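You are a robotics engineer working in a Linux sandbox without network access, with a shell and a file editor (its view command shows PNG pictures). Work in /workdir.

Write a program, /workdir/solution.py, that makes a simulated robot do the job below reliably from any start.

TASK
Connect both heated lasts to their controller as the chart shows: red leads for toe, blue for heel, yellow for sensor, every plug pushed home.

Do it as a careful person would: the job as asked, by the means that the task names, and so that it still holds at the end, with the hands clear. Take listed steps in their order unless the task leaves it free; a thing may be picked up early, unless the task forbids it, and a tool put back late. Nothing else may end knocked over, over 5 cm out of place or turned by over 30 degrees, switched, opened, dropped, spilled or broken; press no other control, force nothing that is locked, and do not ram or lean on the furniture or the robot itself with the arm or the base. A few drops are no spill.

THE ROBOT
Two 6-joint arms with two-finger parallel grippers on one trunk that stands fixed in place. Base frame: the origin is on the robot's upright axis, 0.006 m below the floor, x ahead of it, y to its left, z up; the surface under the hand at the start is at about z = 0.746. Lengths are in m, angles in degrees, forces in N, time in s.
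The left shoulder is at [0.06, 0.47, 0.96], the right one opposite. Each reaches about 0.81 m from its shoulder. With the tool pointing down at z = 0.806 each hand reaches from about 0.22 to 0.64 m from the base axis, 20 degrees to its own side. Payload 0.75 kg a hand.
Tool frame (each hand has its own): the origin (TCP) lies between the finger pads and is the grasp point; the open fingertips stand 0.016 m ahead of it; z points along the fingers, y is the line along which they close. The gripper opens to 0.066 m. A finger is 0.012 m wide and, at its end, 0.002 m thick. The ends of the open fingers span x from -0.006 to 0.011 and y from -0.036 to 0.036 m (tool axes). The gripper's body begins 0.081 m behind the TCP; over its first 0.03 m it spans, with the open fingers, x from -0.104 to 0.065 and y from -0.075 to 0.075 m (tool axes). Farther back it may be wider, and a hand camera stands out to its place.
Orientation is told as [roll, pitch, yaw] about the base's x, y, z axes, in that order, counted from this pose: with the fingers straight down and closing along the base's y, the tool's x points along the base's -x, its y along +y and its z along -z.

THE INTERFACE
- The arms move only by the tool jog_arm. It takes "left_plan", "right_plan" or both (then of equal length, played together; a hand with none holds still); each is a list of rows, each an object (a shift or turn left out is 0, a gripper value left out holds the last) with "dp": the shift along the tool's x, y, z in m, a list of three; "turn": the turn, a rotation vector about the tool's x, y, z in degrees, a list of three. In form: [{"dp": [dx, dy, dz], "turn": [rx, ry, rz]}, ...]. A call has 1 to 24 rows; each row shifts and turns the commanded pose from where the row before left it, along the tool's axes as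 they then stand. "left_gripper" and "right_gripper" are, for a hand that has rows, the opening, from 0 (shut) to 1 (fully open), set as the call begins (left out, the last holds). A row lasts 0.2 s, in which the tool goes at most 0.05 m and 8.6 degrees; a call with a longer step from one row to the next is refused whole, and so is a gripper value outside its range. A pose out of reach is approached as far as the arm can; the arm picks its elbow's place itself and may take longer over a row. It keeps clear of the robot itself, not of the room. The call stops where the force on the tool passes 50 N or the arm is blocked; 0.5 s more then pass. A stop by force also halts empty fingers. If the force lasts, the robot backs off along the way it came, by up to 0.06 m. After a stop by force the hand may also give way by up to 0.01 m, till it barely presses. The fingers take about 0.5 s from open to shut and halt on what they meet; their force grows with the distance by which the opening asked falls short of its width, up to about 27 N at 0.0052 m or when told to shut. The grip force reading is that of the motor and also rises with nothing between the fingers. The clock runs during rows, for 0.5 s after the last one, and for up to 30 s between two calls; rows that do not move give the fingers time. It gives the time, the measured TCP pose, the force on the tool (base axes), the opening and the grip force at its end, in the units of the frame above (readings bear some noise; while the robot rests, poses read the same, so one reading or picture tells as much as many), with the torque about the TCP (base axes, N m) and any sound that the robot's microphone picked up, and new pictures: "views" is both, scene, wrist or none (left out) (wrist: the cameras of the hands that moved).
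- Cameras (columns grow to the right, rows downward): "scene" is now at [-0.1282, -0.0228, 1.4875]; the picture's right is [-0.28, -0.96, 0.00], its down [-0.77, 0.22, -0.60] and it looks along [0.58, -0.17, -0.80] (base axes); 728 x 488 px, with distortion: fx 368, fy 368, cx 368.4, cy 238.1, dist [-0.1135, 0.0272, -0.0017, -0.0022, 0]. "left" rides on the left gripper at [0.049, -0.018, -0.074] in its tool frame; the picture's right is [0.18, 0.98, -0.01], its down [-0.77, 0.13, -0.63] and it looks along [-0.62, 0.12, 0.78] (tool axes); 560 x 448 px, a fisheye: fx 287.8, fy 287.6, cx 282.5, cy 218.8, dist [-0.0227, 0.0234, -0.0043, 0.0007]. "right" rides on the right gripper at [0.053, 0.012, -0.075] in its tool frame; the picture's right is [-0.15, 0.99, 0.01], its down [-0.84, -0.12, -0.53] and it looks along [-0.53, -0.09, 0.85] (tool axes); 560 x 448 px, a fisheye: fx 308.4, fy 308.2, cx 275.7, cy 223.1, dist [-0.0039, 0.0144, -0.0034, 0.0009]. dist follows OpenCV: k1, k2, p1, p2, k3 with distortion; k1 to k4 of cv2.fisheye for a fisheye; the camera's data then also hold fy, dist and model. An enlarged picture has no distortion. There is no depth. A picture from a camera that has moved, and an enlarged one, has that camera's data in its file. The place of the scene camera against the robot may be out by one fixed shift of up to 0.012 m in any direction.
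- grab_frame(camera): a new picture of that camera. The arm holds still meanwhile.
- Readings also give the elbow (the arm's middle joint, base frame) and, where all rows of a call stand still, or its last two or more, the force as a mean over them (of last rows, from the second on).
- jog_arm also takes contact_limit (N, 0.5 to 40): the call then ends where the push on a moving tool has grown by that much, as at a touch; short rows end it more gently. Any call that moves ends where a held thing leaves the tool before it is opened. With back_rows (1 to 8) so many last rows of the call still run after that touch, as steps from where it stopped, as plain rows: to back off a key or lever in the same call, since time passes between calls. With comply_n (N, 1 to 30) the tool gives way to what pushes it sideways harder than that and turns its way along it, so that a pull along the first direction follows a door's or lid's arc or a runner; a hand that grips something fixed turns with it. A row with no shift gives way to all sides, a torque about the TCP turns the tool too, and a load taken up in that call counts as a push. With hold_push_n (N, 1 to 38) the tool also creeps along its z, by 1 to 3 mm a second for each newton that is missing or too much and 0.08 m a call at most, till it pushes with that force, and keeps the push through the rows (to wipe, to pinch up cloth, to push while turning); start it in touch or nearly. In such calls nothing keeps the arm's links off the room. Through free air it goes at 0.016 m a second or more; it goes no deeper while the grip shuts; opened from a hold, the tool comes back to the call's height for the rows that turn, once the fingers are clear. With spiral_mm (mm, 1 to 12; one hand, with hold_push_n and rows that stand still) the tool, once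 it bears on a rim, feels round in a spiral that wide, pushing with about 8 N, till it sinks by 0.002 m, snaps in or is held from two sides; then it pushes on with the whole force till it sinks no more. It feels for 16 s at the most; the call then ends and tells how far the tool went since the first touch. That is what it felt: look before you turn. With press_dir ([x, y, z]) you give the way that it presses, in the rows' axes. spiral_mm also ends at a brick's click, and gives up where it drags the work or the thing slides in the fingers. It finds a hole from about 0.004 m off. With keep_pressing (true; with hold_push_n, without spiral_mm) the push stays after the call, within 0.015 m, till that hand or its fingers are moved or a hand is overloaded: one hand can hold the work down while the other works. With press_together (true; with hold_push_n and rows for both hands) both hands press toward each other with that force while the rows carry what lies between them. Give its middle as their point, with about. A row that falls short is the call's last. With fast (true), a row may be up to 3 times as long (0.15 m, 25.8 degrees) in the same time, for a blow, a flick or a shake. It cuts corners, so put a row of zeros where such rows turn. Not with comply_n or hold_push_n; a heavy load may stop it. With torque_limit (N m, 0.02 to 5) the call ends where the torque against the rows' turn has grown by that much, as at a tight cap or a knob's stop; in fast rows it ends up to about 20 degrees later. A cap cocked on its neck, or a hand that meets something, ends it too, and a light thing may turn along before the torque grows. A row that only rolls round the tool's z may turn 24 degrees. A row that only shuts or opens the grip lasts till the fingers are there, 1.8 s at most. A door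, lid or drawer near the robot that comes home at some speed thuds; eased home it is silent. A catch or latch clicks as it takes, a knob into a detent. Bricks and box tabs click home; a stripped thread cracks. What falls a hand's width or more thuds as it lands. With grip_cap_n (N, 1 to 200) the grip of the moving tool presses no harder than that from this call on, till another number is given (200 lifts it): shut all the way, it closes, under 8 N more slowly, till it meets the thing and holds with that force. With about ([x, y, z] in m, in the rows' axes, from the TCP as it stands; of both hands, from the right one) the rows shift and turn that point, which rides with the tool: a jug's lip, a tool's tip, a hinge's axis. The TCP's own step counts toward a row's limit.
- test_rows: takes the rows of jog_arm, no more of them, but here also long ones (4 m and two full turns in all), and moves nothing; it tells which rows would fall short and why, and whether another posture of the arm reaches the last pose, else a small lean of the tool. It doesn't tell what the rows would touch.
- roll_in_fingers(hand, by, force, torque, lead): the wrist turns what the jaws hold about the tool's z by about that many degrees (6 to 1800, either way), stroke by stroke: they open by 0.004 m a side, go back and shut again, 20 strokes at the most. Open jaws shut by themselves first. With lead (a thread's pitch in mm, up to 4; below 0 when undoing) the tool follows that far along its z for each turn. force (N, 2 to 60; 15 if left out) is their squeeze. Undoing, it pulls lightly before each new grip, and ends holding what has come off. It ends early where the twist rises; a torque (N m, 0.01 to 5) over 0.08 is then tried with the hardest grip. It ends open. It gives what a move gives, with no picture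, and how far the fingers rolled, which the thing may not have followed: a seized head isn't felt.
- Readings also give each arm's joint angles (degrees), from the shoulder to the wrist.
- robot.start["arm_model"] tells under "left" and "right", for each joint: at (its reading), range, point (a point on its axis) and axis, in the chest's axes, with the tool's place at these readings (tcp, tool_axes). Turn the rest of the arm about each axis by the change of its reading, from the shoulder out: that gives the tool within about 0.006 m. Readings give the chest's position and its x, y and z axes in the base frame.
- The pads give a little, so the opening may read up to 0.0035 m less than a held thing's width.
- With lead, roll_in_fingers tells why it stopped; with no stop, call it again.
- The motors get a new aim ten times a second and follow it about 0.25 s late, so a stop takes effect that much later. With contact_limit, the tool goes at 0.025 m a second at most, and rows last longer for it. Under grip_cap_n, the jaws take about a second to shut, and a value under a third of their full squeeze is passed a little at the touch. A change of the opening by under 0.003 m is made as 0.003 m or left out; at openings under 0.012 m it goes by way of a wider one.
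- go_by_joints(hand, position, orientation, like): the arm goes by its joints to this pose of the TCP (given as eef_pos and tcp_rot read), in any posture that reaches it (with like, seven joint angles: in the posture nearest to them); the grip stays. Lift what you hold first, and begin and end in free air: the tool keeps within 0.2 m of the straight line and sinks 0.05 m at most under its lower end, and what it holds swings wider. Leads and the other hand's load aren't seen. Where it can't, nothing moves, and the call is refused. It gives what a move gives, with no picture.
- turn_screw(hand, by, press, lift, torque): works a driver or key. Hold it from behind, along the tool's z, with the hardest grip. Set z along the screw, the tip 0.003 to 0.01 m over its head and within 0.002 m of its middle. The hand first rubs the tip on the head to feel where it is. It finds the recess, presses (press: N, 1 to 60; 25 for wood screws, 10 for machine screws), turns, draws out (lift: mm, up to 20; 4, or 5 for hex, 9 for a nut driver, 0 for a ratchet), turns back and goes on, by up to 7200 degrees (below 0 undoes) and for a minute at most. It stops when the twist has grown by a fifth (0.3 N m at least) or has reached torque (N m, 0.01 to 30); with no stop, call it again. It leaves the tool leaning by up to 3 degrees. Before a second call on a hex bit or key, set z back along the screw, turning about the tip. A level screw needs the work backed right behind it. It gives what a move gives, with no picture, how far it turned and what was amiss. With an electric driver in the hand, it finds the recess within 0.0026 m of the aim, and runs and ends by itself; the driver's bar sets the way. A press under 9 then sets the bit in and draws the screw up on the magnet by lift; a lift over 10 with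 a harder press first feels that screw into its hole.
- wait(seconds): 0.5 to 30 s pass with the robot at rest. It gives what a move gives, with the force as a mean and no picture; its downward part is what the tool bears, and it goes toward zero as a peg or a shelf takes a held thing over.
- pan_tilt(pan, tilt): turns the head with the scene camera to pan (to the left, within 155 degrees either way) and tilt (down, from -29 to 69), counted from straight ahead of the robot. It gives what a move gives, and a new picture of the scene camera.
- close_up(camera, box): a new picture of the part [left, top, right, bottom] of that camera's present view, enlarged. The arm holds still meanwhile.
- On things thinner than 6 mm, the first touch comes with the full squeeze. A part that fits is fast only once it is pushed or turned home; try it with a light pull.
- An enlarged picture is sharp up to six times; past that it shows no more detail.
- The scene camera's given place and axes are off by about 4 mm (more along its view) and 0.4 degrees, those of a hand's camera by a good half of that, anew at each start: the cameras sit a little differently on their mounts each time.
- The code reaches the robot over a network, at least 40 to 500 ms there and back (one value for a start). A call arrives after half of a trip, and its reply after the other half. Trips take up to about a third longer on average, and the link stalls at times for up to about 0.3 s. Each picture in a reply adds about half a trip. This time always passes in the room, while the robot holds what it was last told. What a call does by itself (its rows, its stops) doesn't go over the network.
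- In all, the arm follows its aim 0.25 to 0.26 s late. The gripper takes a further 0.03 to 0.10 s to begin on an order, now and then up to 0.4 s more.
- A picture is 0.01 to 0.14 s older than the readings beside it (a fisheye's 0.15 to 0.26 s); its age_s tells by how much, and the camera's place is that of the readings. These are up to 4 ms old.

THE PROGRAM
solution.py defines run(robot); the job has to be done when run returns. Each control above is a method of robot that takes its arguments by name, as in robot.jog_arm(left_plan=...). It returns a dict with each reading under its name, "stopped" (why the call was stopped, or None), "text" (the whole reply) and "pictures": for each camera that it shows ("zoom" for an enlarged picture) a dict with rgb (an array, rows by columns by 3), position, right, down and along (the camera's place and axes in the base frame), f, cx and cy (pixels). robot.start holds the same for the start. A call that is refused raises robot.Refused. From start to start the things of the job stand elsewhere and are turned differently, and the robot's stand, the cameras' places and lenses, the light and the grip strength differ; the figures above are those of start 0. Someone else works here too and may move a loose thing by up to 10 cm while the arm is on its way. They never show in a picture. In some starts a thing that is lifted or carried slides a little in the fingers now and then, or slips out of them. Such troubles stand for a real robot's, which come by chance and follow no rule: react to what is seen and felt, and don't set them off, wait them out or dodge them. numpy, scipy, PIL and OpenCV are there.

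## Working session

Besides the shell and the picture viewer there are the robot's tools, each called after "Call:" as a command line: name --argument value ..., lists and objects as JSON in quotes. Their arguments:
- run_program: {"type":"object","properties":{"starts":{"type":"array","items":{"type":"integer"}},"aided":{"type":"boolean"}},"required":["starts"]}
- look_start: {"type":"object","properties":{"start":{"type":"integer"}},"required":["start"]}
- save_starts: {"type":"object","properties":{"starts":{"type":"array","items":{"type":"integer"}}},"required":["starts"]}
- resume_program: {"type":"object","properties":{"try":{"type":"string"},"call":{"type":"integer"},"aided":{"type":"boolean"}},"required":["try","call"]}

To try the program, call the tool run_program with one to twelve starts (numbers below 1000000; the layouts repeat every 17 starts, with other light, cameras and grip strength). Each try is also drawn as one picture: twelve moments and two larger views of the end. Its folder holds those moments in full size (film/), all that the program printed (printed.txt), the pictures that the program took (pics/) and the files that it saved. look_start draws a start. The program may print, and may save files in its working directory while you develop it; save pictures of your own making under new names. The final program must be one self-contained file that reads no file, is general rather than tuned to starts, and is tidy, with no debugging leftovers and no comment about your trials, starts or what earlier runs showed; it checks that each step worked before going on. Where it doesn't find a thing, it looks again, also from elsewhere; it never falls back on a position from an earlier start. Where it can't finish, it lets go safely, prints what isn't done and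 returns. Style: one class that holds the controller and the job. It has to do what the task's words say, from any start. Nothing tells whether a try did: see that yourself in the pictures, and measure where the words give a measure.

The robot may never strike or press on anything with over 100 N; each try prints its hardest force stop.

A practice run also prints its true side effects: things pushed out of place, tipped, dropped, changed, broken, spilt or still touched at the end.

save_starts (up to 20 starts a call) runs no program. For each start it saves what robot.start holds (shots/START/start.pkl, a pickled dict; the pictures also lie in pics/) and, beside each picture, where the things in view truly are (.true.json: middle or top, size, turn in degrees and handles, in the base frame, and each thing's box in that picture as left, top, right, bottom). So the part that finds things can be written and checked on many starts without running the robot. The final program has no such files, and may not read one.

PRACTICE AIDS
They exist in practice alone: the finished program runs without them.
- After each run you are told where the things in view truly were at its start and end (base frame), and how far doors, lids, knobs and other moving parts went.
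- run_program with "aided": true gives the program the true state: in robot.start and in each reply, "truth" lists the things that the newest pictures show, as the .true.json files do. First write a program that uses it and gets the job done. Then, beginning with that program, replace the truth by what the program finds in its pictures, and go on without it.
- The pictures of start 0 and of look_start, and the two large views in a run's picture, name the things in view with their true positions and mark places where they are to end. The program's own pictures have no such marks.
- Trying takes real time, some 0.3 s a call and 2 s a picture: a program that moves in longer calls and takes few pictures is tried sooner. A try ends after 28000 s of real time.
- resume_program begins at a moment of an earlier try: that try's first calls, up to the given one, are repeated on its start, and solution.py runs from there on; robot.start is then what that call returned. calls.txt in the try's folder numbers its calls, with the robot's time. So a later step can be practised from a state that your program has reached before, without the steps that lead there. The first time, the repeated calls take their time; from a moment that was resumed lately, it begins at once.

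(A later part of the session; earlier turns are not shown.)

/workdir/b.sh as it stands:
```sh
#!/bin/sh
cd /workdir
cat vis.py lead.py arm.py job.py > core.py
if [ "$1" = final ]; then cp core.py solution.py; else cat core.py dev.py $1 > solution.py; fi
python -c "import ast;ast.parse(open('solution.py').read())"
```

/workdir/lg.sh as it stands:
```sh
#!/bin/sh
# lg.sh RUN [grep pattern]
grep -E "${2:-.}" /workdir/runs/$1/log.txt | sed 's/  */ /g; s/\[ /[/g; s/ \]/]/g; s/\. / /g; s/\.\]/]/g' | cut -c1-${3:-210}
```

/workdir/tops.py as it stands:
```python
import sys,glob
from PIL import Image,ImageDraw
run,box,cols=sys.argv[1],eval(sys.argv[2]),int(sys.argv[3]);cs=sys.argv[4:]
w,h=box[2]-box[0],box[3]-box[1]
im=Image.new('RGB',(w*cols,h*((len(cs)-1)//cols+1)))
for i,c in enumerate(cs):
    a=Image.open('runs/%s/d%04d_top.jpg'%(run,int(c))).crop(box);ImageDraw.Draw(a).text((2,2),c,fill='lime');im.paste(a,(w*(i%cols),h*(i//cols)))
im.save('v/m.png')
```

```bash
cd /workdir && ./lg.sh 033_start226 "STEP|SETBACK|END|Error|PUSH|grip|SHED|!! [a-z_]* [^N]|pop" 150; ./lg.sh 022_start105 "STEP|SETBACK|grip|!! [a-z_]* [^N]|pop" 130 | tail -9
```

```text
 416 STEP right yellow 2 cost 0.0 at [-100.4 106.2 -32.6] [0 0 48] grasp [-15 0 -0] z9 SHIFT-drag [-160 66 -32.6] [0 0 79.7]
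 421 grip 0.0023 33.6
 427 grip 0.0027 33.2
 429 grip 0.0 25.4
 430 !! SHED 4
 435 STEP right yellow 2 cost 6.4 at [-123.3 75.3 -32.6] [0 0 54.3] grasp [-15 0 -0] z9 SHIFT-drag [-160 35.3 -32.6] [0 0 64.2]
 440 grip 0.0015 33.3
 446 grip 0.0027 32.5
 448 grip 0.0 26.4
 449 !! SHED 4
 454 STEP right yellow 2 cost 6.4 at [-126.6 60 -32.6] [0 0 47] grasp [-15 0 -0] z9 SHIFT-drag [-160 20 -32.6] [0 0 67.9]
 457 SETBACK the cable is not where it was
 458 grip 0.0 25.8
 465 STEP right yellow 2 cost 6.5 at [-140.3 45.3 -32.6] [0 0 55] grasp [-15 0 -0] z9 SHIFT-drag [-160 5.3 -32.6] [0 0 69.4]
 468 SETBACK the cable is not where it was
 469 grip 0.0 25.7
 476 STEP right yellow 2 cost 5.7 at [-85 205 -32.6] [0 0 95.5] grasp [-30 -32 -0] z16 SHIFT-shift [-200 205 -32.6] [0 0 63.3]
 483 grip 0.0129 33.4
 495 STEP left yellow 2 cost 1.4 at [-182.4 235.2 -32.6] [0 0 93.4] grasp [-40 0 -0] z11 
 501 grip 0.0163 32.9
 516 PUSH True [2.3 -0.7 0.2] 6:[6 -0.3 0.2] 11:[7.4 0 0.1] 15:[8.3 0.2 0.2] 19:[13.3 0.6 2.1] end [12.9 -0.1 2.1]
 523 STEP right blue 7 cost 0.2 at [-214.3 47.7 -32.6] [0 0 102.2] grasp [-35 0 -0] z11 
 530 grip 0.0129 32.4
 545 PUSH True [2.3 -0.2 -0.2] 6:[4.2 -0.1 -0.2] 11:[6.3 -0 -0.6] 15:[9.5 -0.2 -0.4] end [9.1 0.1 -0.1]
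 552 STEP right blue 10 cost 1.0 at [-125.5 -292.8 -32.6] [0 0 -48.4] grasp [-40 0 -0] z11 
 558 grip 0.0129 33.1
 573 PUSH True [2.4 0.3 0.1] 6:[3.5 0.2 0.2] 11:[4.5 0.6 0.1] 15:[8 0.3 0.2] end [8.1 0.3 0.3]
 580 END 12 missing [] steps 24 t=394
 450 SETBACK the cable is not where it was
 455 STEP right yellow 2 cost 7.5 at [-133.9 79 -32.3] [0 0 111.4] grasp [-15 0 -0] z9 SHIFT-drag [-125 -1 -32.3] [0 0 65.2]
 460 grip 0.0032
 462 !! jog_arm stopped in row 12 (right hand): the force on the tool passed its limit at 50 N (the readings are from after the st
 462 SETBACK stopped in row 12 (right hand): the force on the tool passed its limit at 50 N (the readings are from after the stop)
 467 !! jog_arm stopped in row 6 (right hand): the force on the tool passed its limit at 62 N (the readings are from after the sto
 469 !! jog_arm stopped in row 9 (right hand): the force on the tool passed its limit at 50 N (the readings are from after the sto
 471 !! jog_arm stopped in row 8 (right hand): the force on the tool passed its limit at 50 N (the readings are from after the sto
 473 !! jog_arm stopped in row 8 (right hand): the force on the tool passed its limit at 50 N (the readings are from after the sto
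```

```bash
cd /workdir && ./b.sh && cp core.py v/core_v24.py
```

```text
(no output)
```

Call:
run_program --starts '[241,242,243,244,245,247,248,250,253,258,259,260]'

```text
start 241: the program ran to its end; ended at 849 s after 444 calls; force stops 0; side effects: none; picture: runs/034_start241/film.png
truly, at the start (base frame, m): red lead middle [0.358, 0.1, 0.749]; red plug middle [0.404, 0.254, 0.752], turned -180.0 degrees; red plug middle [0.332, -0.066, 0.752], turned 3.0 degrees; blue lead middle [0.216, 0.143, 0.748]; blue plug middle [0.206, 0.313, 0.752], turned -93.0 degrees; blue plug middle [0.258, -0.024, 0.752], turned -116.0 degrees; yellow lead middle [0.379, 0.172, 0.749]; yellow plug middle [0.298, 0.325, 0.752], turned -155.0 degrees; yellow plug middle [0.393, 0.004, 0.752], turned -31.0 degrees; red lead middle [0.479, -0.359, 0.748]; red plug middle [0.479, -0.188, 0.752], turned -105.0 degrees; red plug middle [0.532, -0.517, 0.752], turned -96.0 degrees; blue lead middle [0.403, -0.255, 0.748]; blue plug middle [0.434, -0.098, 0.752], turned -87.0 degrees; blue plug middle [0.469, -0.406, 0.752], turned -83.0 degrees; yellow lead middle [0.383, -0.347, 0.748]
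truly, at the end (base frame, m): red lead middle [0.359, 0.145, 0.771]; red plug middle [0.421, 0.254, 0.787], turned 17.0 degrees; red plug middle [0.449, 0.06, 0.787], turned -175.0 degrees; blue lead middle [0.361, 0.103, 0.775]; blue plug middle [0.427, 0.209, 0.788], turned -173.0 degrees; blue plug middle [0.456, 0.015, 0.787], turned -112.0 degrees; yellow lead middle [0.372, 0.061, 0.769]; yellow plug middle [0.436, 0.165, 0.787], turned -51.0 degrees; yellow plug middle [0.465, -0.029, 0.787], turned 111.0 degrees; red lead middle [0.406, -0.177, 0.769]; red plug middle [0.469, -0.074, 0.787], turned 17.0 degrees; red plug middle [0.497, -0.269, 0.787], turned 150.0 degrees; blue lead middle [0.413, -0.224, 0.765]; blue plug middle [0.476, -0.119, 0.786], turned 39.0 degrees; blue plug middle [0.504, -0.314, 0.787], turned -82.0 degrees; yellow lead middle [0.419, -0.268, 0.767]
All twelve plugs are home.

start 242: the program ran to its end; ended at 842 s after 442 calls; force stops 0; side effects: none; picture: runs/034_start242/film.png
truly, at the start (base frame, m): red lead middle [0.36, 0.078, 0.734]; red plug middle [0.458, 0.201, 0.738], turned -102.0 degrees; red plug middle [0.375, -0.081, 0.738], turned -119.0 degrees; blue lead middle [0.479, 0.101, 0.734]; blue plug middle [0.546, 0.262, 0.738], turned 126.0 degrees; blue plug middle [0.437, -0.068, 0.738], turned -110.0 degrees; yellow lead middle [0.586, 0.006, 0.734]; yellow plug middle [0.57, 0.156, 0.738], turned -84.0 degrees; yellow plug middle [0.515, -0.154, 0.738], turned -87.0 degrees; red lead middle [0.406, -0.396, 0.734]; red plug middle [0.519, -0.303, 0.738], turned -135.0 degrees; red plug middle [0.401, -0.557, 0.738], turned -105.0 degrees; blue lead middle [0.354, -0.357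, 0.736]; blue plug middle [0.485, -0.254, 0.738], turned -170.0 degrees; blue plug middle [0.298, -0.511, 0.738], turned -154.0 degrees; yellow lead middle [0.353, -0.409, 0.734]
truly, at the end (base frame, m): red lead middle [0.527, 0.035, 0.764]; red plug middle [0.627, 0.111, 0.776], turned -50.0 degrees; red plug middle [0.591, -0.075, 0.776], turned -104.0 degrees; blue lead middle [0.518, -0.013, 0.762]; blue plug middle [0.617, 0.064, 0.776], turned -23.0 degrees; blue plug middle [0.581, -0.122, 0.776], turned 176.0 degrees; yellow lead middle [0.51, -0.063, 0.76]; yellow plug middle [0.611, 0.017, 0.776], turned 79.0 degrees; yellow plug middle [0.575, -0.17, 0.776], turned 170.0 degrees; red lead middle [0.465, -0.295, 0.759]; red plug middle [0.563, -0.217, 0.776], turned -4.0 degrees; red plug middle [0.527, -0.403, 0.776], turned 121.0 degrees; blue lead middle [0.455, -0.342, 0.757]; blue plug middle [0.554, -0.264, 0.776], turned -34.0 degrees; blue plug middle [0.518, -0.45, 0.775], turned -169.0 degrees; yellow lead middle [0.45, -0.383, 0.758]
All twelve plugs are home.

start 243: the program ran to its end; ended at 961 s after 440 calls; force stops 0; side effects: none; picture: runs/034_start243/film.png
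truly, at the start (base frame, m): red lead middle [0.439, 0.081, 0.74]; red plug middle [0.467, 0.251, 0.742], turned -166.0 degrees; red plug middle [0.441, -0.092, 0.742], turned -4.0 degrees; blue lead middle [0.395, 0.211, 0.74]; blue plug middle [0.258, 0.307, 0.742], turned -83.0 degrees; blue plug middle [0.483, 0.065, 0.742], turned -71.0 degrees; yellow lead middle [0.506, 0.08, 0.738]; yellow plug middle [0.494, 0.255, 0.742], turned -12.0 degrees; yellow plug middle [0.522, -0.087, 0.742], turned -143.0 degrees; red lead middle [0.539, -0.295, 0.738]; red plug middle [0.523, -0.121, 0.742], turned -63.0 degrees; red plug middle [0.571, -0.465, 0.742], turned 138.0 degrees; blue lead middle [0.408, -0.222, 0.738]; blue plug middle [0.342, -0.061, 0.742], turned -20.0 degrees; blue plug middle [0.497, -0.37, 0.742], turned -80.0 degrees; yellow lead middle [0.489, -0.298, 0.739]
truly, at the end (base frame, m): red lead middle [0.432, 0.118, 0.761]; red plug middle [0.495, 0.226, 0.777], turned 25.0 degrees; red plug middle [0.528, 0.033, 0.777], turned -177.0 degrees; blue lead middle [0.456, 0.205, 0.774]; blue plug middle [0.503, 0.181, 0.777], turned 70.0 degrees; blue plug middle [0.518, 0.123, 0.746], turned -79.0 degrees; yellow lead middle [0.449, 0.027, 0.761]; yellow plug middle [0.512, 0.137, 0.777], turned 130.0 degrees; yellow plug middle [0.544, -0.057, 0.777], turned 120.0 degrees; red lead middle [0.486, -0.211, 0.763]; red plug middle [0.55, -0.102, 0.777], turned 37.0 degrees; red plug middle [0.581, -0.295, 0.777], turned -91.0 degrees; blue lead middle [0.493, -0.253, 0.765]; blue plug middle [0.557, -0.147, 0.777], turned 34.0 degrees; blue plug middle [0.588, -0.34, 0.777], turned -80.0 degrees; yellow lead middle [0.5, -0.3, 0.76]
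Not done: the blue plug for the controller's left side is not in.

start 244: the program ran to its end; ended at 966 s after 458 calls; force stops 0; side effects: none; picture: runs/034_start244/film.png
truly, at the start (base frame, m): red lead middle [0.426, 0.153, 0.743]; red plug middle [0.377, 0.314, 0.744], turned -77.0 degrees; red plug middle [0.376, 0.02, 0.745], turned -148.0 degrees; blue lead middle [0.427, 0.152, 0.741]; blue plug middle [0.463, 0.32, 0.744], turned -73.0 degrees; blue plug middle [0.4, -0.019, 0.745], turned -107.0 degrees; yellow lead middle [0.491, 0.091, 0.741]; yellow plug middle [0.456, 0.259, 0.744], turned 134.0 degrees; yellow plug middle [0.467, -0.078, 0.744], turned -141.0 degrees; red lead middle [0.355, -0.236, 0.741]; red plug middle [0.413, -0.078, 0.744], turned -92.0 degrees; red plug middle [0.381, -0.396, 0.744], turned -99.0 degrees; blue lead middle [0.446, -0.33, 0.741]; blue plug middle [0.436, -0.161, 0.745], turned -59.0 degrees; blue plug middle [0.421, -0.502, 0.744], turned 178.0 degrees; yellow lead middle [0.327, -0.356, 0.741]
truly, at the end (base frame, m): red lead middle [0.456, 0.127, 0.773]; red plug middle [0.554, 0.21, 0.781], turned -100.0 degrees; red plug middle [0.519, 0.019, 0.781], turned -100.0 degrees; blue lead middle [0.449, 0.082, 0.765]; blue plug middle [0.545, 0.165, 0.78], turned -83.0 degrees; blue plug middle [0.51, -0.027, 0.78], turned 83.0 degrees; yellow lead middle [0.439, 0.036, 0.764]; yellow plug middle [0.538, 0.119, 0.78], turned -26.0 degrees; yellow plug middle [0.504, -0.072, 0.78], turned 100.0 degrees; red lead middle [0.397, -0.199, 0.764]; red plug middle [0.494, -0.117, 0.78], turned -37.0 degrees; red plug middle [0.458, -0.308, 0.78], turned 94.0 degrees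; blue lead middle [0.389, -0.246, 0.761]; blue plug middle [0.485, -0.163, 0.78], turned -16.0 degrees; blue plug middle [0.449, -0.353, 0.78], turned 152.0 degrees; yellow lead middle [0.378, -0.289, 0.768]
All twelve plugs are home.

start 245: the program ran to its end; ended at 844 s after 442 calls; force stops 0; side effects: none; picture: runs/034_start245/film.png
truly, at the start (base frame, m): red lead middle [0.234, 0.238, 0.742]; red plug middle [0.249, 0.407, 0.746], turned -80.0 degrees; red plug middle [0.188, 0.073, 0.746], turned -150.0 degrees; blue lead middle [0.417, 0.369, 0.743]; blue plug middle [0.405, 0.527, 0.746], turned -13.0 degrees; blue plug middle [0.379, 0.205, 0.746], turned -117.0 degrees; yellow lead middle [0.4, 0.231, 0.742]; yellow plug middle [0.359, 0.401, 0.746], turned -2.0 degrees; yellow plug middle [0.398, 0.056, 0.746], turned -87.0 degrees; red lead middle [0.37, -0.071, 0.743]; red plug middle [0.331, 0.096, 0.746], turned -147.0 degrees; red plug middle [0.412, -0.231, 0.746], turned -101.0 degrees; blue lead middle [0.308, -0.072, 0.742]; blue plug middle [0.265, 0.097, 0.746], turned -57.0 degrees; blue plug middle [0.354, -0.24, 0.746], turned -94.0 degrees; yellow lead middle [0.298, -0.186, 0.742]
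truly, at the end (base frame, m): red lead middle [0.357, 0.28, 0.764]; red plug middle [0.43, 0.384, 0.78], turned 24.0 degrees; red plug middle [0.44, 0.186, 0.781], turned -86.0 degrees; blue lead middle [0.363, 0.236, 0.76]; blue plug middle [0.431, 0.34, 0.781], turned 25.0 degrees; blue plug middle [0.442, 0.142, 0.781], turned -122.0 degrees; yellow lead middle [0.36, 0.194, 0.762]; yellow plug middle [0.436, 0.295, 0.781], turned 52.0 degrees; yellow plug middle [0.444, 0.098, 0.78], turned 110.0 degrees; red lead middle [0.371, -0.051, 0.762]; red plug middle [0.445, 0.053, 0.781], turned 0.0 degrees; red plug middle [0.453, -0.145, 0.781], turned 177.0 degrees; blue lead middle [0.371, -0.094, 0.766]; blue plug middle [0.447, 0.008, 0.78], turned -7.0 degrees; blue plug middle [0.455, -0.189, 0.781], turned 137.0 degrees; yellow lead middle [0.372, -0.138, 0.768]
All twelve plugs are home.

start 247: the program ran to its end; ended at 841 s after 399 calls; force stops 0; side effects: none; picture: runs/034_start247/film.png
truly, at the start (base frame, m): red lead middle [0.36, 0.228, 0.754]; red plug middle [0.399, 0.39, 0.756], turned 164.0 degrees; red plug middle [0.342, 0.06, 0.756], turned -15.0 degrees; blue lead middle [0.517, 0.16, 0.751]; blue plug middle [0.515, 0.332, 0.754], turned -57.0 degrees; blue plug middle [0.517, -0.014, 0.754], turned -115.0 degrees; yellow lead middle [0.354, 0.179, 0.752]; yellow plug middle [0.346, 0.354, 0.755], turned -73.0 degrees; yellow plug middle [0.344, 0.003, 0.754], turned -136.0 degrees; red lead middle [0.36, -0.261, 0.752]; red plug middle [0.381, -0.091, 0.755], turned -77.0 degrees; red plug middle [0.328, -0.431, 0.754], turned -28.0 degrees; blue lead middle [0.383, -0.211, 0.757]; blue plug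 middle [0.471, -0.102, 0.755], turned -159.0 degrees; blue plug middle [0.44, -0.34, 0.755], turned -44.0 degrees; yellow lead middle [0.365, -0.3, 0.753]
truly, at the end (base frame, m): red lead middle [0.451, 0.166, 0.777]; red plug middle [0.537, 0.255, 0.789], turned 78.0 degrees; red plug middle [0.524, 0.059, 0.789], turned 177.0 degrees; blue lead middle [0.449, 0.119, 0.774]; blue plug middle [0.534, 0.211, 0.789], turned -2.0 degrees; blue plug middle [0.522, 0.014, 0.789], turned 132.0 degrees; yellow lead middle [0.445, 0.073, 0.776]; yellow plug middle [0.533, 0.166, 0.789], turned 19.0 degrees; yellow plug middle [0.521, -0.031, 0.789], turned 91.0 degrees; red lead middle [0.43, -0.166, 0.774]; red plug middle [0.516, -0.075, 0.789], turned -11.0 degrees; red plug middle [0.502, -0.272, 0.789], turned -177.0 degrees; blue lead middle [0.428, -0.216, 0.773]; blue plug middle [0.513, -0.12, 0.789], turned -12.0 degrees; blue plug middle [0.499, -0.317, 0.789], turned 144.0 degrees; yellow lead middle [0.423, -0.258, 0.775]
All twelve plugs are home.

start 248: the program ran to its end; ended at 765 s after 394 calls; force stops 0; side effects: none; picture: runs/034_start248/film.png
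truly, at the start (base frame, m): red lead middle [0.31, 0.189, 0.748]; red plug middle [0.249, 0.352, 0.752], turned -38.0 degrees; red plug middle [0.389, 0.033, 0.752], turned -93.0 degrees; blue lead middle [0.329, 0.298, 0.748]; blue plug middle [0.327, 0.471, 0.752], turned -88.0 degrees; blue plug middle [0.361, 0.127, 0.752], turned -87.0 degrees; yellow lead middle [0.424, 0.3, 0.749]; yellow plug middle [0.37, 0.461, 0.752], turned 82.0 degrees; yellow plug middle [0.482, 0.134, 0.752], turned -91.0 degrees; red lead middle [0.497, -0.216, 0.75]; red plug middle [0.521, -0.045, 0.752], turned 45.0 degrees; red plug middle [0.515, -0.389, 0.752], turned -78.0 degrees; blue lead middle [0.496, -0.208, 0.749]; blue plug middle [0.479, -0.039, 0.752], turned -77.0 degrees; blue plug middle [0.555, -0.355, 0.752], turned -26.0 degrees; yellow lead middle [0.319, -0.243, 0.748]
truly, at the end (base frame, m): red lead middle [0.413, 0.232, 0.775]; red plug middle [0.484, 0.337, 0.789], turned -24.0 degrees; red plug middle [0.507, 0.147, 0.789], turned 164.0 degrees; blue lead middle [0.419, 0.186, 0.774]; blue plug middle [0.49, 0.289, 0.789], turned 23.0 degrees; blue plug middle [0.513, 0.1, 0.789], turned 118.0 degrees; yellow lead middle [0.427, 0.144, 0.773]; yellow plug middle [0.498, 0.242, 0.789], turned -11.0 degrees; yellow plug middle [0.521, 0.053, 0.789], turned 133.0 degrees; red lead middle [0.456, -0.106, 0.772]; red plug middle [0.524, 0.005, 0.789], turned -82.0 degrees; red plug middle [0.546, -0.184, 0.789], turned -143.0 degrees; blue lead middle [0.465, -0.154, 0.769]; blue plug middle [0.53, -0.042, 0.789], turned 26.0 degrees; blue plug middle [0.552, -0.232, 0.789], turned -165.0 degrees; yellow lead middle [0.466, -0.197, 0.775]
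All twelve plugs are home.

start 250: the program ran to its end; ended at 796 s after 415 calls; force stops 0; side effects: none; picture: runs/034_start250/film.png
truly, at the start (base frame, m): red lead middle [0.301, 0.152, 0.731]; red plug middle [0.388, 0.285, 0.738], turned -127.0 degrees; red plug middle [0.317, -0.002, 0.738], turned -99.0 degrees; blue lead middle [0.492, 0.135, 0.736]; blue plug middle [0.603, 0.266, 0.738], turned -172.0 degrees; blue plug middle [0.421, -0.019, 0.738], turned -11.0 degrees; yellow lead middle [0.516, 0.182, 0.734]; yellow plug middle [0.562, 0.349, 0.738], turned -140.0 degrees; yellow plug middle [0.501, 0.011, 0.738], turned -80.0 degrees; red lead middle [0.366, -0.291, 0.734]; red plug middle [0.424, -0.127, 0.738], turned -90.0 degrees; red plug middle [0.298, -0.448, 0.738], turned -130.0 degrees; blue lead middle [0.335, -0.214, 0.734]; blue plug middle [0.404, -0.054, 0.738], turned -60.0 degrees; blue plug middle [0.282, -0.38, 0.738], turned -123.0 degrees; yellow lead middle [0.445, -0.338, 0.734]
truly, at the end (base frame, m): red lead middle [0.502, 0.138, 0.762]; red plug middle [0.602, 0.206, 0.774], turned -60.0 degrees; red plug middle [0.554, 0.018, 0.774], turned 148.0 degrees; blue lead middle [0.49, 0.087, 0.755]; blue plug middle [0.591, 0.161, 0.774], turned -45.0 degrees; blue plug middle [0.543, -0.027, 0.774], turned 79.0 degrees; yellow lead middle [0.477, 0.043, 0.756]; yellow plug middle [0.581, 0.116, 0.774], turned -62.0 degrees; yellow plug middle [0.534, -0.072, 0.774], turned 76.0 degrees; red lead middle [0.416, -0.191, 0.76]; red plug middle [0.52, -0.116, 0.774], turned -7.0 degrees; red plug middle [0.47, -0.304, 0.774], turned 133.0 degrees; blue lead middle [0.405, -0.234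, 0.762]; blue plug middle [0.508, -0.161, 0.774], turned -5.0 degrees; blue plug middle [0.459, -0.349, 0.773], turned 154.0 degrees; yellow lead middle [0.393, -0.282, 0.758]
All twelve plugs are home.

start 253: the program ran to its end; ended at 979 s after 450 calls; force stops 0; side effects: none; picture: runs/034_start253/film.png
truly, at the start (base frame, m): red lead middle [0.222, 0.032, 0.752]; red plug middle [0.212, 0.188, 0.757], turned 40.0 degrees; red plug middle [0.321, -0.095, 0.757], turned -38.0 degrees; blue lead middle [0.45, 0.169, 0.753]; blue plug middle [0.357, 0.31, 0.757], turned -48.0 degrees; blue plug middle [0.467, 0.003, 0.757], turned -97.0 degrees; yellow lead middle [0.413, -0.009, 0.753]; yellow plug middle [0.408, 0.167, 0.757], turned -26.0 degrees; yellow plug middle [0.477, -0.161, 0.757], turned -79.0 degrees; red lead middle [0.414, -0.302, 0.753]; red plug middle [0.357, -0.137, 0.757], turned -85.0 degrees; red plug middle [0.476, -0.461, 0.757], turned -66.0 degrees; blue lead middle [0.53, -0.358, 0.753]; blue plug middle [0.45, -0.208, 0.757], turned -42.0 degrees; blue plug middle [0.563, -0.529, 0.757], turned -94.0 degrees; yellow lead middle [0.357, -0.379, 0.753]
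truly, at the end (base frame, m): red lead middle [0.394, 0.081, 0.78]; red plug middle [0.45, 0.193, 0.794], turned 40.0 degrees; red plug middle [0.499, 0.009, 0.794], turned -131.0 degrees; blue lead middle [0.41, 0.033, 0.778]; blue plug middle [0.462, 0.147, 0.794], turned 38.0 degrees; blue plug middle [0.511, -0.037, 0.794], turned 164.0 degrees; yellow lead middle [0.419, -0.009, 0.778]; yellow plug middle [0.477, 0.101, 0.794], turned 96.0 degrees; yellow plug middle [0.525, -0.083, 0.794], turned -164.0 degrees; red lead middle [0.48, -0.241, 0.777]; red plug middle [0.535, -0.13, 0.794], turned 21.0 degrees; red plug middle [0.583, -0.314, 0.794], turned -75.0 degrees; blue lead middle [0.493, -0.288, 0.774]; blue plug middle [0.547, -0.176, 0.794], turned 30.0 degrees; blue plug middle [0.595, -0.36, 0.794], turned -167.0 degrees; yellow lead middle [0.504, -0.335, 0.777]
All twelve plugs are home.

start 258: the program ran to its end; ended at 1274 s after 604 calls; force stops 0; side effects: none; picture: runs/034_start258/film.png
truly, at the start (base frame, m): red lead middle [0.358, 0.098, 0.749]; red plug middle [0.403, 0.253, 0.752], turned -178.0 degrees; red plug middle [0.331, -0.068, 0.752], turned 3.0 degrees; blue lead middle [0.213, 0.143, 0.748]; blue plug middle [0.207, 0.313, 0.752], turned -93.0 degrees; blue plug middle [0.257, -0.022, 0.752], turned -113.0 degrees; yellow lead middle [0.38, 0.169, 0.749]; yellow plug middle [0.299, 0.323, 0.752], turned -153.0 degrees; yellow plug middle [0.394, 0.001, 0.752], turned -30.0 degrees; red lead middle [0.477, -0.359, 0.748]; red plug middle [0.479, -0.189, 0.752], turned -108.0 degrees; red plug middle [0.532, -0.517, 0.752], turned -95.0 degrees; blue lead middle [0.404, -0.257,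 0.748]; blue plug middle [0.434, -0.098, 0.752], turned -84.0 degrees; blue plug middle [0.469, -0.409, 0.752], turned -84.0 degrees; yellow lead middle [0.383, -0.347, 0.748]
truly, at the end (base frame, m): red lead middle [0.36, 0.144, 0.77]; red plug middle [0.42, 0.254, 0.786], turned 20.0 degrees; red plug middle [0.45, 0.06, 0.787], turned 174.0 degrees; blue lead middle [0.361, 0.103, 0.772]; blue plug middle [0.427, 0.209, 0.786], turned 11.0 degrees; blue plug middle [0.456, 0.015, 0.786], turned -168.0 degrees; yellow lead middle [0.372, 0.061, 0.769]; yellow plug middle [0.436, 0.165, 0.787], turned -62.0 degrees; yellow plug middle [0.465, -0.029, 0.787], turned -173.0 degrees; red lead middle [0.404, -0.177, 0.772]; red plug middle [0.468, -0.074, 0.786], turned 21.0 degrees; red plug middle [0.496, -0.269, 0.787], turned -177.0 degrees; blue lead middle [0.411, -0.229, 0.77]; blue plug middle [0.475, -0.119, 0.787], turned 21.0 degrees; blue plug middle [0.504, -0.313, 0.787], turned 162.0 degrees; yellow lead middle [0.361, -0.229, 0.76]
Not done: the yellow plug for the right last is not in.

start 259: the program ran to its end; ended at 1235 s after 559 calls; force stops 0; side effects: none; picture: runs/034_start259/film.png
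truly, at the start (base frame, m): red lead middle [0.36, 0.077, 0.734]; red plug middle [0.458, 0.201, 0.738], turned -102.0 degrees; red plug middle [0.375, -0.082, 0.738], turned -130.0 degrees; blue lead middle [0.48, 0.101, 0.734]; blue plug middle [0.546, 0.262, 0.738], turned -121.0 degrees; blue plug middle [0.436, -0.067, 0.738], turned -107.0 degrees; yellow lead middle [0.579, 0.011, 0.734]; yellow plug middle [0.577, 0.174, 0.738], turned -89.0 degrees; yellow plug middle [0.516, -0.153, 0.738], turned -19.0 degrees; red lead middle [0.406, -0.396, 0.734]; red plug middle [0.519, -0.302, 0.738], turned -134.0 degrees; red plug middle [0.401, -0.557, 0.738], turned -105.0 degrees; blue lead middle [0.356, -0.357, 0.736]; blue plug middle [0.486, -0.253, 0.738], turned -170.0 degrees; blue plug middle [0.297, -0.512, 0.738], turned 148.0 degrees; yellow lead middle [0.353, -0.409, 0.734]
truly, at the end (base frame, m): red lead middle [0.527, 0.035, 0.764]; red plug middle [0.627, 0.111, 0.776], turned -34.0 degrees; red plug middle [0.591, -0.075, 0.776], turned -103.0 degrees; blue lead middle [0.518, -0.014, 0.762]; blue plug middle [0.617, 0.064, 0.776], turned -53.0 degrees; blue plug middle [0.582, -0.122, 0.776], turned -101.0 degrees; yellow lead middle [0.511, -0.069, 0.758]; yellow plug middle [0.611, 0.017, 0.776], turned 79.0 degrees; yellow plug middle [0.575, -0.17, 0.776], turned 117.0 degrees; red lead middle [0.465, -0.295, 0.757]; red plug middle [0.563, -0.217, 0.776], turned 81.0 degrees; red plug middle [0.527, -0.403, 0.776], turned 105.0 degrees; blue lead middle [0.457, -0.342, 0.762]; blue plug middle [0.554, -0.264, 0.776], turned 79.0 degrees; blue plug middle [0.518, -0.45, 0.776], turned 79.0 degrees; yellow lead middle [0.451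, -0.383, 0.758]
All twelve plugs are home.

start 260: the program ran to its end; ended at 887 s after 444 calls; force stops 0; side effects: none; picture: runs/034_start260/film.png
truly, at the start (base frame, m): red lead middle [0.434, 0.081, 0.741]; red plug middle [0.464, 0.249, 0.742], turned -158.0 degrees; red plug middle [0.444, -0.088, 0.742], turned -3.0 degrees; blue lead middle [0.404, 0.212, 0.74]; blue plug middle [0.265, 0.291, 0.742], turned -43.0 degrees; blue plug middle [0.482, 0.064, 0.742], turned -74.0 degrees; yellow lead middle [0.506, 0.076, 0.738]; yellow plug middle [0.494, 0.251, 0.742], turned -2.0 degrees; yellow plug middle [0.522, -0.091, 0.742], turned -145.0 degrees; red lead middle [0.538, -0.293, 0.738]; red plug middle [0.514, -0.122, 0.742], turned -67.0 degrees; red plug middle [0.571, -0.464, 0.742], turned -102.0 degrees; blue lead middle [0.391, -0.224, 0.738]; blue plug middle [0.339, -0.061, 0.742], turned -30.0 degrees; blue plug middle [0.497, -0.343, 0.742], turned -28.0 degrees; yellow lead middle [0.488, -0.292, 0.745]
truly, at the end (base frame, m): red lead middle [0.432, 0.118, 0.762]; red plug middle [0.495, 0.226, 0.777], turned 57.0 degrees; red plug middle [0.527, 0.033, 0.777], turned 171.0 degrees; blue lead middle [0.444, 0.08, 0.761]; blue plug middle [0.502, 0.18, 0.777], turned -82.0 degrees; blue plug middle [0.535, -0.012, 0.777], turned 90.0 degrees; yellow lead middle [0.45, 0.032, 0.76]; yellow plug middle [0.512, 0.137, 0.777], turned 44.0 degrees; yellow plug middle [0.545, -0.057, 0.777], turned -92.0 degrees; red lead middle [0.486, -0.211, 0.762]; red plug middle [0.55, -0.102, 0.777], turned 16.0 degrees; red plug middle [0.581, -0.295, 0.777], turned 124.0 degrees; blue lead middle [0.492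, -0.255, 0.765]; blue plug middle [0.557, -0.147, 0.777], turned 48.0 degrees; blue plug middle [0.588, -0.34, 0.777], turned -81.0 degrees; yellow lead middle [0.501, -0.302, 0.761]
All twelve plugs are home.
```

```bash
cd /workdir; ./lg.sh 034_start243 "STEP|SETBACK|END|Error|SHED|SURVEY True|pop" 135; echo; ./lg.sh 034_start258 "STEP|SETBACK|END|Error|SHED|SURVEY True|pop" 135 | tail -32
```

```text
 40 STEP right yellow 8 cost 0.2 at [-97.1 -41.2 -32.5] [0 0 65.9] grasp [-30 0 -0] z11 
 66 STEP right yellow 11 cost 1.8 at [-38.7 -343.5 -32.5] [0 0 -44.9] grasp [-40 0 -0] z11 
 95 STEP right red 9 cost 2.5 at [-53.3 -383.6 -32.5] [0 0 -76.5] grasp [-30 10 -0] z13 
 122 STEP right red 6 cost 2.3 at [-54.3 -24.7 -32.5] [0 0 19.8] grasp [-15 0 -0] z11 SHIFT-shift [-90 -64.7 -32.5] [0 0 59.7]
 139 STEP right yellow 5 cost 4.4 at [-39 -2.4 -32.5] [0 0 -62.9] grasp [-15 22 0] z15 SHIFT-shift [-160 37.6 -32.5] [0 0 -89.5]
 156 STEP right red 6 cost 3.8 at [-116.5 -24.6 -32.5] [0 0 45.1] grasp [-30 32 0] z16 SHIFT-shift [-125 -64.6 -32.5] [0 0 72.6]
 173 STEP right red 6 cost 0.2 at [-146.9 -40.1 -32.5] [0 0 64.6] grasp [-35 0 -0] z11 
 200 STEP right yellow 5 cost 0.6 at [-160.8 32.9 -32.5] [0 0 -89.8] grasp [-20 0 -0] z12 
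 226 STEP left yellow 2 cost 7.2 at [-28.1 309.7 -32.5] [0 0 62] grasp [-42 -12 -0] z13 SHIFT-shift [-125 269.7 -32.5] [0 0 61.4]
 243 STEP left red 0 cost 1.7 at [-37.5 337.6 -32.5] [0 0 64.1] grasp [-40 -10 -0] z12 
 270 STEP left red 3 cost 0.8 at [-129.6 42.2 -32.5] [0 0 -83.4] grasp [-35 0 -0] z11 
 299 STEP left yellow 2 cost 7.0 at [-106.4 133 -32.5] [0 0 109.5] grasp [-15 0 180] z9 SHIFT-drag [-160 53 -32.5] [0 0 86.9]
 317 SURVEY True home [0, 3, 5, 6, 8, 9, 11] ['r##', 'r##', 'boo', 'boo', 'y##', 'y#o'] t=799
 317 STEP left blue 1 cost 2.4 at [-250.7 442.6 -32.5] [0 0 132.7] grasp [-40 -10 -0] z12 
 350 STEP right blue 7 cost 0.2 at [-212.6 51.2 -32.5] [0 0 102.1] grasp [-35 0 -0] z11 
 379 STEP right blue 10 cost 1.0 at [-143.1 -299.8 -32.5] [0 0 -56.9] grasp [-40 0 -0] z11 
 408 STEP left yellow 2 cost 3.1 at [-134.5 233.3 -32.5] [0 0 99.1] grasp [-30 0 -0] z15 
 440 SURVEY True home [0, 1, 2, 3, 5, 6, 7, 8, 9, 10, 11] ['r##', 'r##', 'b##', 'bo#', 'y##', 'y##'] t=1126
 440 END 11 missing [4] steps 16 t=1127

 325 SETBACK the plug lies out of reach
 330 STEP right yellow 11 cost 2.6 at [-169.4 -370.4 -32.3] [-0 -0 -108] grasp [-15 0 -0] z11 SHIFT-shift [-160 -330.4 -32.3] [-0 -0 -9
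 347 STEP right yellow 11 cost 0.8 at [-163.6 -330.9 -32.3] [-0 -0 -93.1] grasp [-44 0 -0] z10 
 349 SETBACK the plug lies out of reach
 354 STEP right yellow 11 cost 2.4 at [-163.6 -330.9 -32.3] [-0 -0 -93.1] grasp [-15 0 -0] z11 SHIFT-shift [-160 -330.9 -32.3] [0 0 -89
 371 STEP right yellow 11 cost 0.8 at [-163.2 -329.4 -32.3] [0 0 -87.1] grasp [-44 0 -0] z10 
 373 SETBACK the plug lies out of reach
 378 STEP right yellow 11 cost 2.4 at [-163.2 -329.4 -32.3] [0 0 -87.1] grasp [-15 0 -0] z11 SHIFT-shift [-160 -329.4 -32.3] [0 0 -89.2
 395 STEP right yellow 11 cost 0.8 at [-163.6 -330.3 -32.3] [0 0 -88.3] grasp [-44 0 -0] z10 
 397 SETBACK the plug lies out of reach
 402 STEP right yellow 11 cost 6.9 at [-162.8 -285.6 -32.3] [-0 -0 -92.5] grasp [-15 0 -0] z9 SHIFT-drag [-160 -245.6 -32.3] [-0 -0 -92
 422 SURVEY True home [0, 2, 3, 5, 6, 7, 8, 9, 10] ['r##', 'r##', 'b##', 'boo', 'y##', 'yo#'] t=980
 422 STEP right yellow 11 cost 0.8 at [-165.9 -300.6 -32.3] [0 0 -83.1] grasp [-44 0 -0] z10 
 424 SETBACK the plug lies out of reach
 429 STEP right yellow 11 cost 2.4 at [-165.9 -300.6 -32.3] [0 0 -83.1] grasp [-15 0 -0] z11 SHIFT-shift [-160 -300.6 -32.3] [0 0 -87.1
 446 STEP right yellow 11 cost 0.8 at [-164 -303.6 -32.3] [0 0 -82.1] grasp [-44 0 -0] z10 
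 448 SETBACK the plug lies out of reach
 453 STEP right yellow 11 cost 2.4 at [-164 -303.6 -32.3] [0 0 -82] grasp [-15 0 -0] z11 SHIFT-shift [-160 -303.6 -32.3] [0 0 -87.4]
 470 STEP right yellow 11 cost 6.8 at [-164.2 -260.1 -32.3] [0 0 -87.9] grasp [-15 0 -0] z9 SHIFT-drag [-160 -220.1 -32.3] [-0 -0 -90.5
 490 SURVEY True home [0, 2, 3, 5, 6, 7, 8, 9, 10] ['r##', 'r##', 'b##', 'boo', 'y##', 'yo#'] t=1127
 490 STEP right yellow 11 cost 0.8 at [-177.8 -292.3 -32.3] [0 0 -84.8] grasp [-44 0 -0] z10 
 492 SETBACK the plug lies out of reach
 497 STEP right yellow 11 cost 2.5 at [-177.8 -292.3 -32.3] [0 0 -84.8] grasp [-15 0 -0] z11 SHIFT-shift [-160 -292.3 -32.3] [0 0 -86.5
 514 STEP right blue 4 cost 2.2 at [-216 58.6 -32.3] [0 0 -77.3] grasp [-20 -10 -0] z13 
 542 STEP left blue 1 cost 2.6 at [-210.5 306.1 -32.3] [0 0 111.2] grasp [-40 10 0] z12 
 570 STEP right yellow 11 cost 0.8 at [-162.4 -296.9 -32.3] [0 0 -81.1] grasp [-44 0 -0] z10 
 572 SETBACK the plug lies out of reach
 577 STEP right yellow 11 cost 2.4 at [-162.4 -296.8 -32.3] [0 0 -81.1] grasp [-15 0 -0] z11 SHIFT-shift [-160 -296.8 -32.3] [0 0 -86.8
 594 STEP right yellow 11 cost 0.8 at [-163.9 -299.5 -32.3] [0 0 -81.3] grasp [-44 0 -0] z10 
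 596 SETBACK the plug lies out of reach
 604 SURVEY True home [0, 1, 2, 3, 4, 5, 6, 7, 8, 9, 10] ['r##', 'r##', 'b##', 'b##', 'y##', 'yo#'] t=1361
 604 END 11 missing [11] steps 31 t=1361
```

```bash
cd /workdir && ./lg.sh 034_start258 "  plug|CAL right" 200 | awk '$1==349||$1==373||$1==424||$1==596||$2=="CAL"'; cat hs.py | head -30; cat an15.py; python tops.py 034_start243 "(250,120,800,450)" 4 226 243 299 317 350 408 440
```

```text
 35 CAL right [16.7 9.9 -6.3] [1.7 0.5 -1.2 -1.1 0.9 3.3] [-0.2 -0.2 0.3 -0.8] [0.2 -1 -0.4] [0.2 0.1 0.1] [5, 6, 3, 3, 3, 8] panel [491.7 -31 782] [0 0 9.1] 0.98
 349 plug [0.88] [0.6 0.1 -3.8] [1.4 1 -3.6]
 373 plug [0.88] [1.3 -0.3 -4] [1.1 0.9 -3.2]
 424 plug [0.92] [-0.2 -1.3 -4.1] [1.4 0.9 -3.4]
 596 plug [0.92] [0.2 -1.1 -3.9] [0.9 0.8 -4.1]
from core import *
import pickle,json,glob,sys,re
from PIL import Image
def load(f):
    p=json.load(open(f[:-3]+'json'));p['rgb']=np.array(Image.open(f).convert('RGB'));return p
def zooms(d):
    calls=[int(l.split()[0]) for l in open(d+'/calls.txt') if 'close_up' in l]
    fs=sorted(glob.glob(d+'/pics/*zoom.png'),key=lambda f:int(f.split('/')[-1].split('_')[0]))
    return dict(zip(calls,fs))
def state(d,call=None):
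    fs=sorted(glob.glob(d+'/s0*.pkl'));f=fs[0] if call is None else [f for f in fs if int(f[-8:-4])<=call][-1]
    s=pickle.load(open(f,'rb'));w=Wiring(SimpleNamespace(start=pickle.load(open('shots/0/start.pkl','rb')),Refused=ValueError))
    for p in s['lenses'].values(): p['rgb']=np.zeros(p['rgb'],np.uint8)
    for h in HANDS: w.arms[h].__dict__.update(s['arms'][h].__dict__)
    del s['arms'],s['reach_costs'];w.__dict__.update(s);return w
def helds(d):
    Z=zooms(d);w=state(d)
    for l in open(d+'/log.txt'):
        t=l.split()
        if 'STEP' in l: h,c,so=t[2],t[3],int(t[4]);g=[float(x) for x in re.search(r'grasp \[(.*?)\]',l).group(1).split()];sh='SHIFT' in l;n=0
        if len(t)>1 and t[1]=='held' and not sh:
            G=grip_pose(np.radians(-g[0]),0,0.0015+0.0002*abs(g[1]),OPENING,w.scale)
            yield SimpleNamespace(w=w,h=h,c=c,so=so,held=inverse(G),f=Z[int(t[0])],call=int(t[0]),n=n,op=float(t[-2]));n+=1
# offline planner replay on recorded surveys
from hs import *
import time
np.set_printoptions(precision=0,suppress=True,linewidth=200)
def mm(T): d=untwist(T);return '%d,%d,%d'%(d[0]*1e3,d[1]*1e3,np.degrees(d[5]))
def replay(d,call):
    w=state(d,call);Z=zooms(d);pics=[load(Z[call+k]) for k in (1,2,3)]
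    if not w.rolls: w.rolls={n:0 for n in w.home};w.filled={n:0 for n in w.home}
    w.bench_pictures=lambda:pics
    t=time.time();L=w.survey(False);t1=time.time();st=w.choose(L)
    print(d[-7:],call,len(w.home),[l.colour[0]+''.join('?o'[e.seen] if e.socket is None else '#' for e in l.ends) for l in L],end=' ')
    if st: print(st.kind,st.hand,st.socket,'%.1f'%st.cost,mm(inverse(w.panel)@st.handle),Rotation.from_matrix(st.grasp[:3,:3]@FINGERS_DOWN).as_euler('yxz',degrees=True),'z%.0f'%(st.grasp[2,3]*1e3),mm(inverse(w.panel)@st.place) if hasattr(st,'place') else '',end=' ')
    print('t %.1f %.1f'%(t1-t,time.time()-t1));return w,L,st
if __name__=='__main__':
    d='runs/'+sys.argv[1]
    for c in map(int,sys.argv[2:] or [f[-8:-4] for f in sorted(glob.glob(d+'/s0*.pkl'))]): replay(d,c)
```

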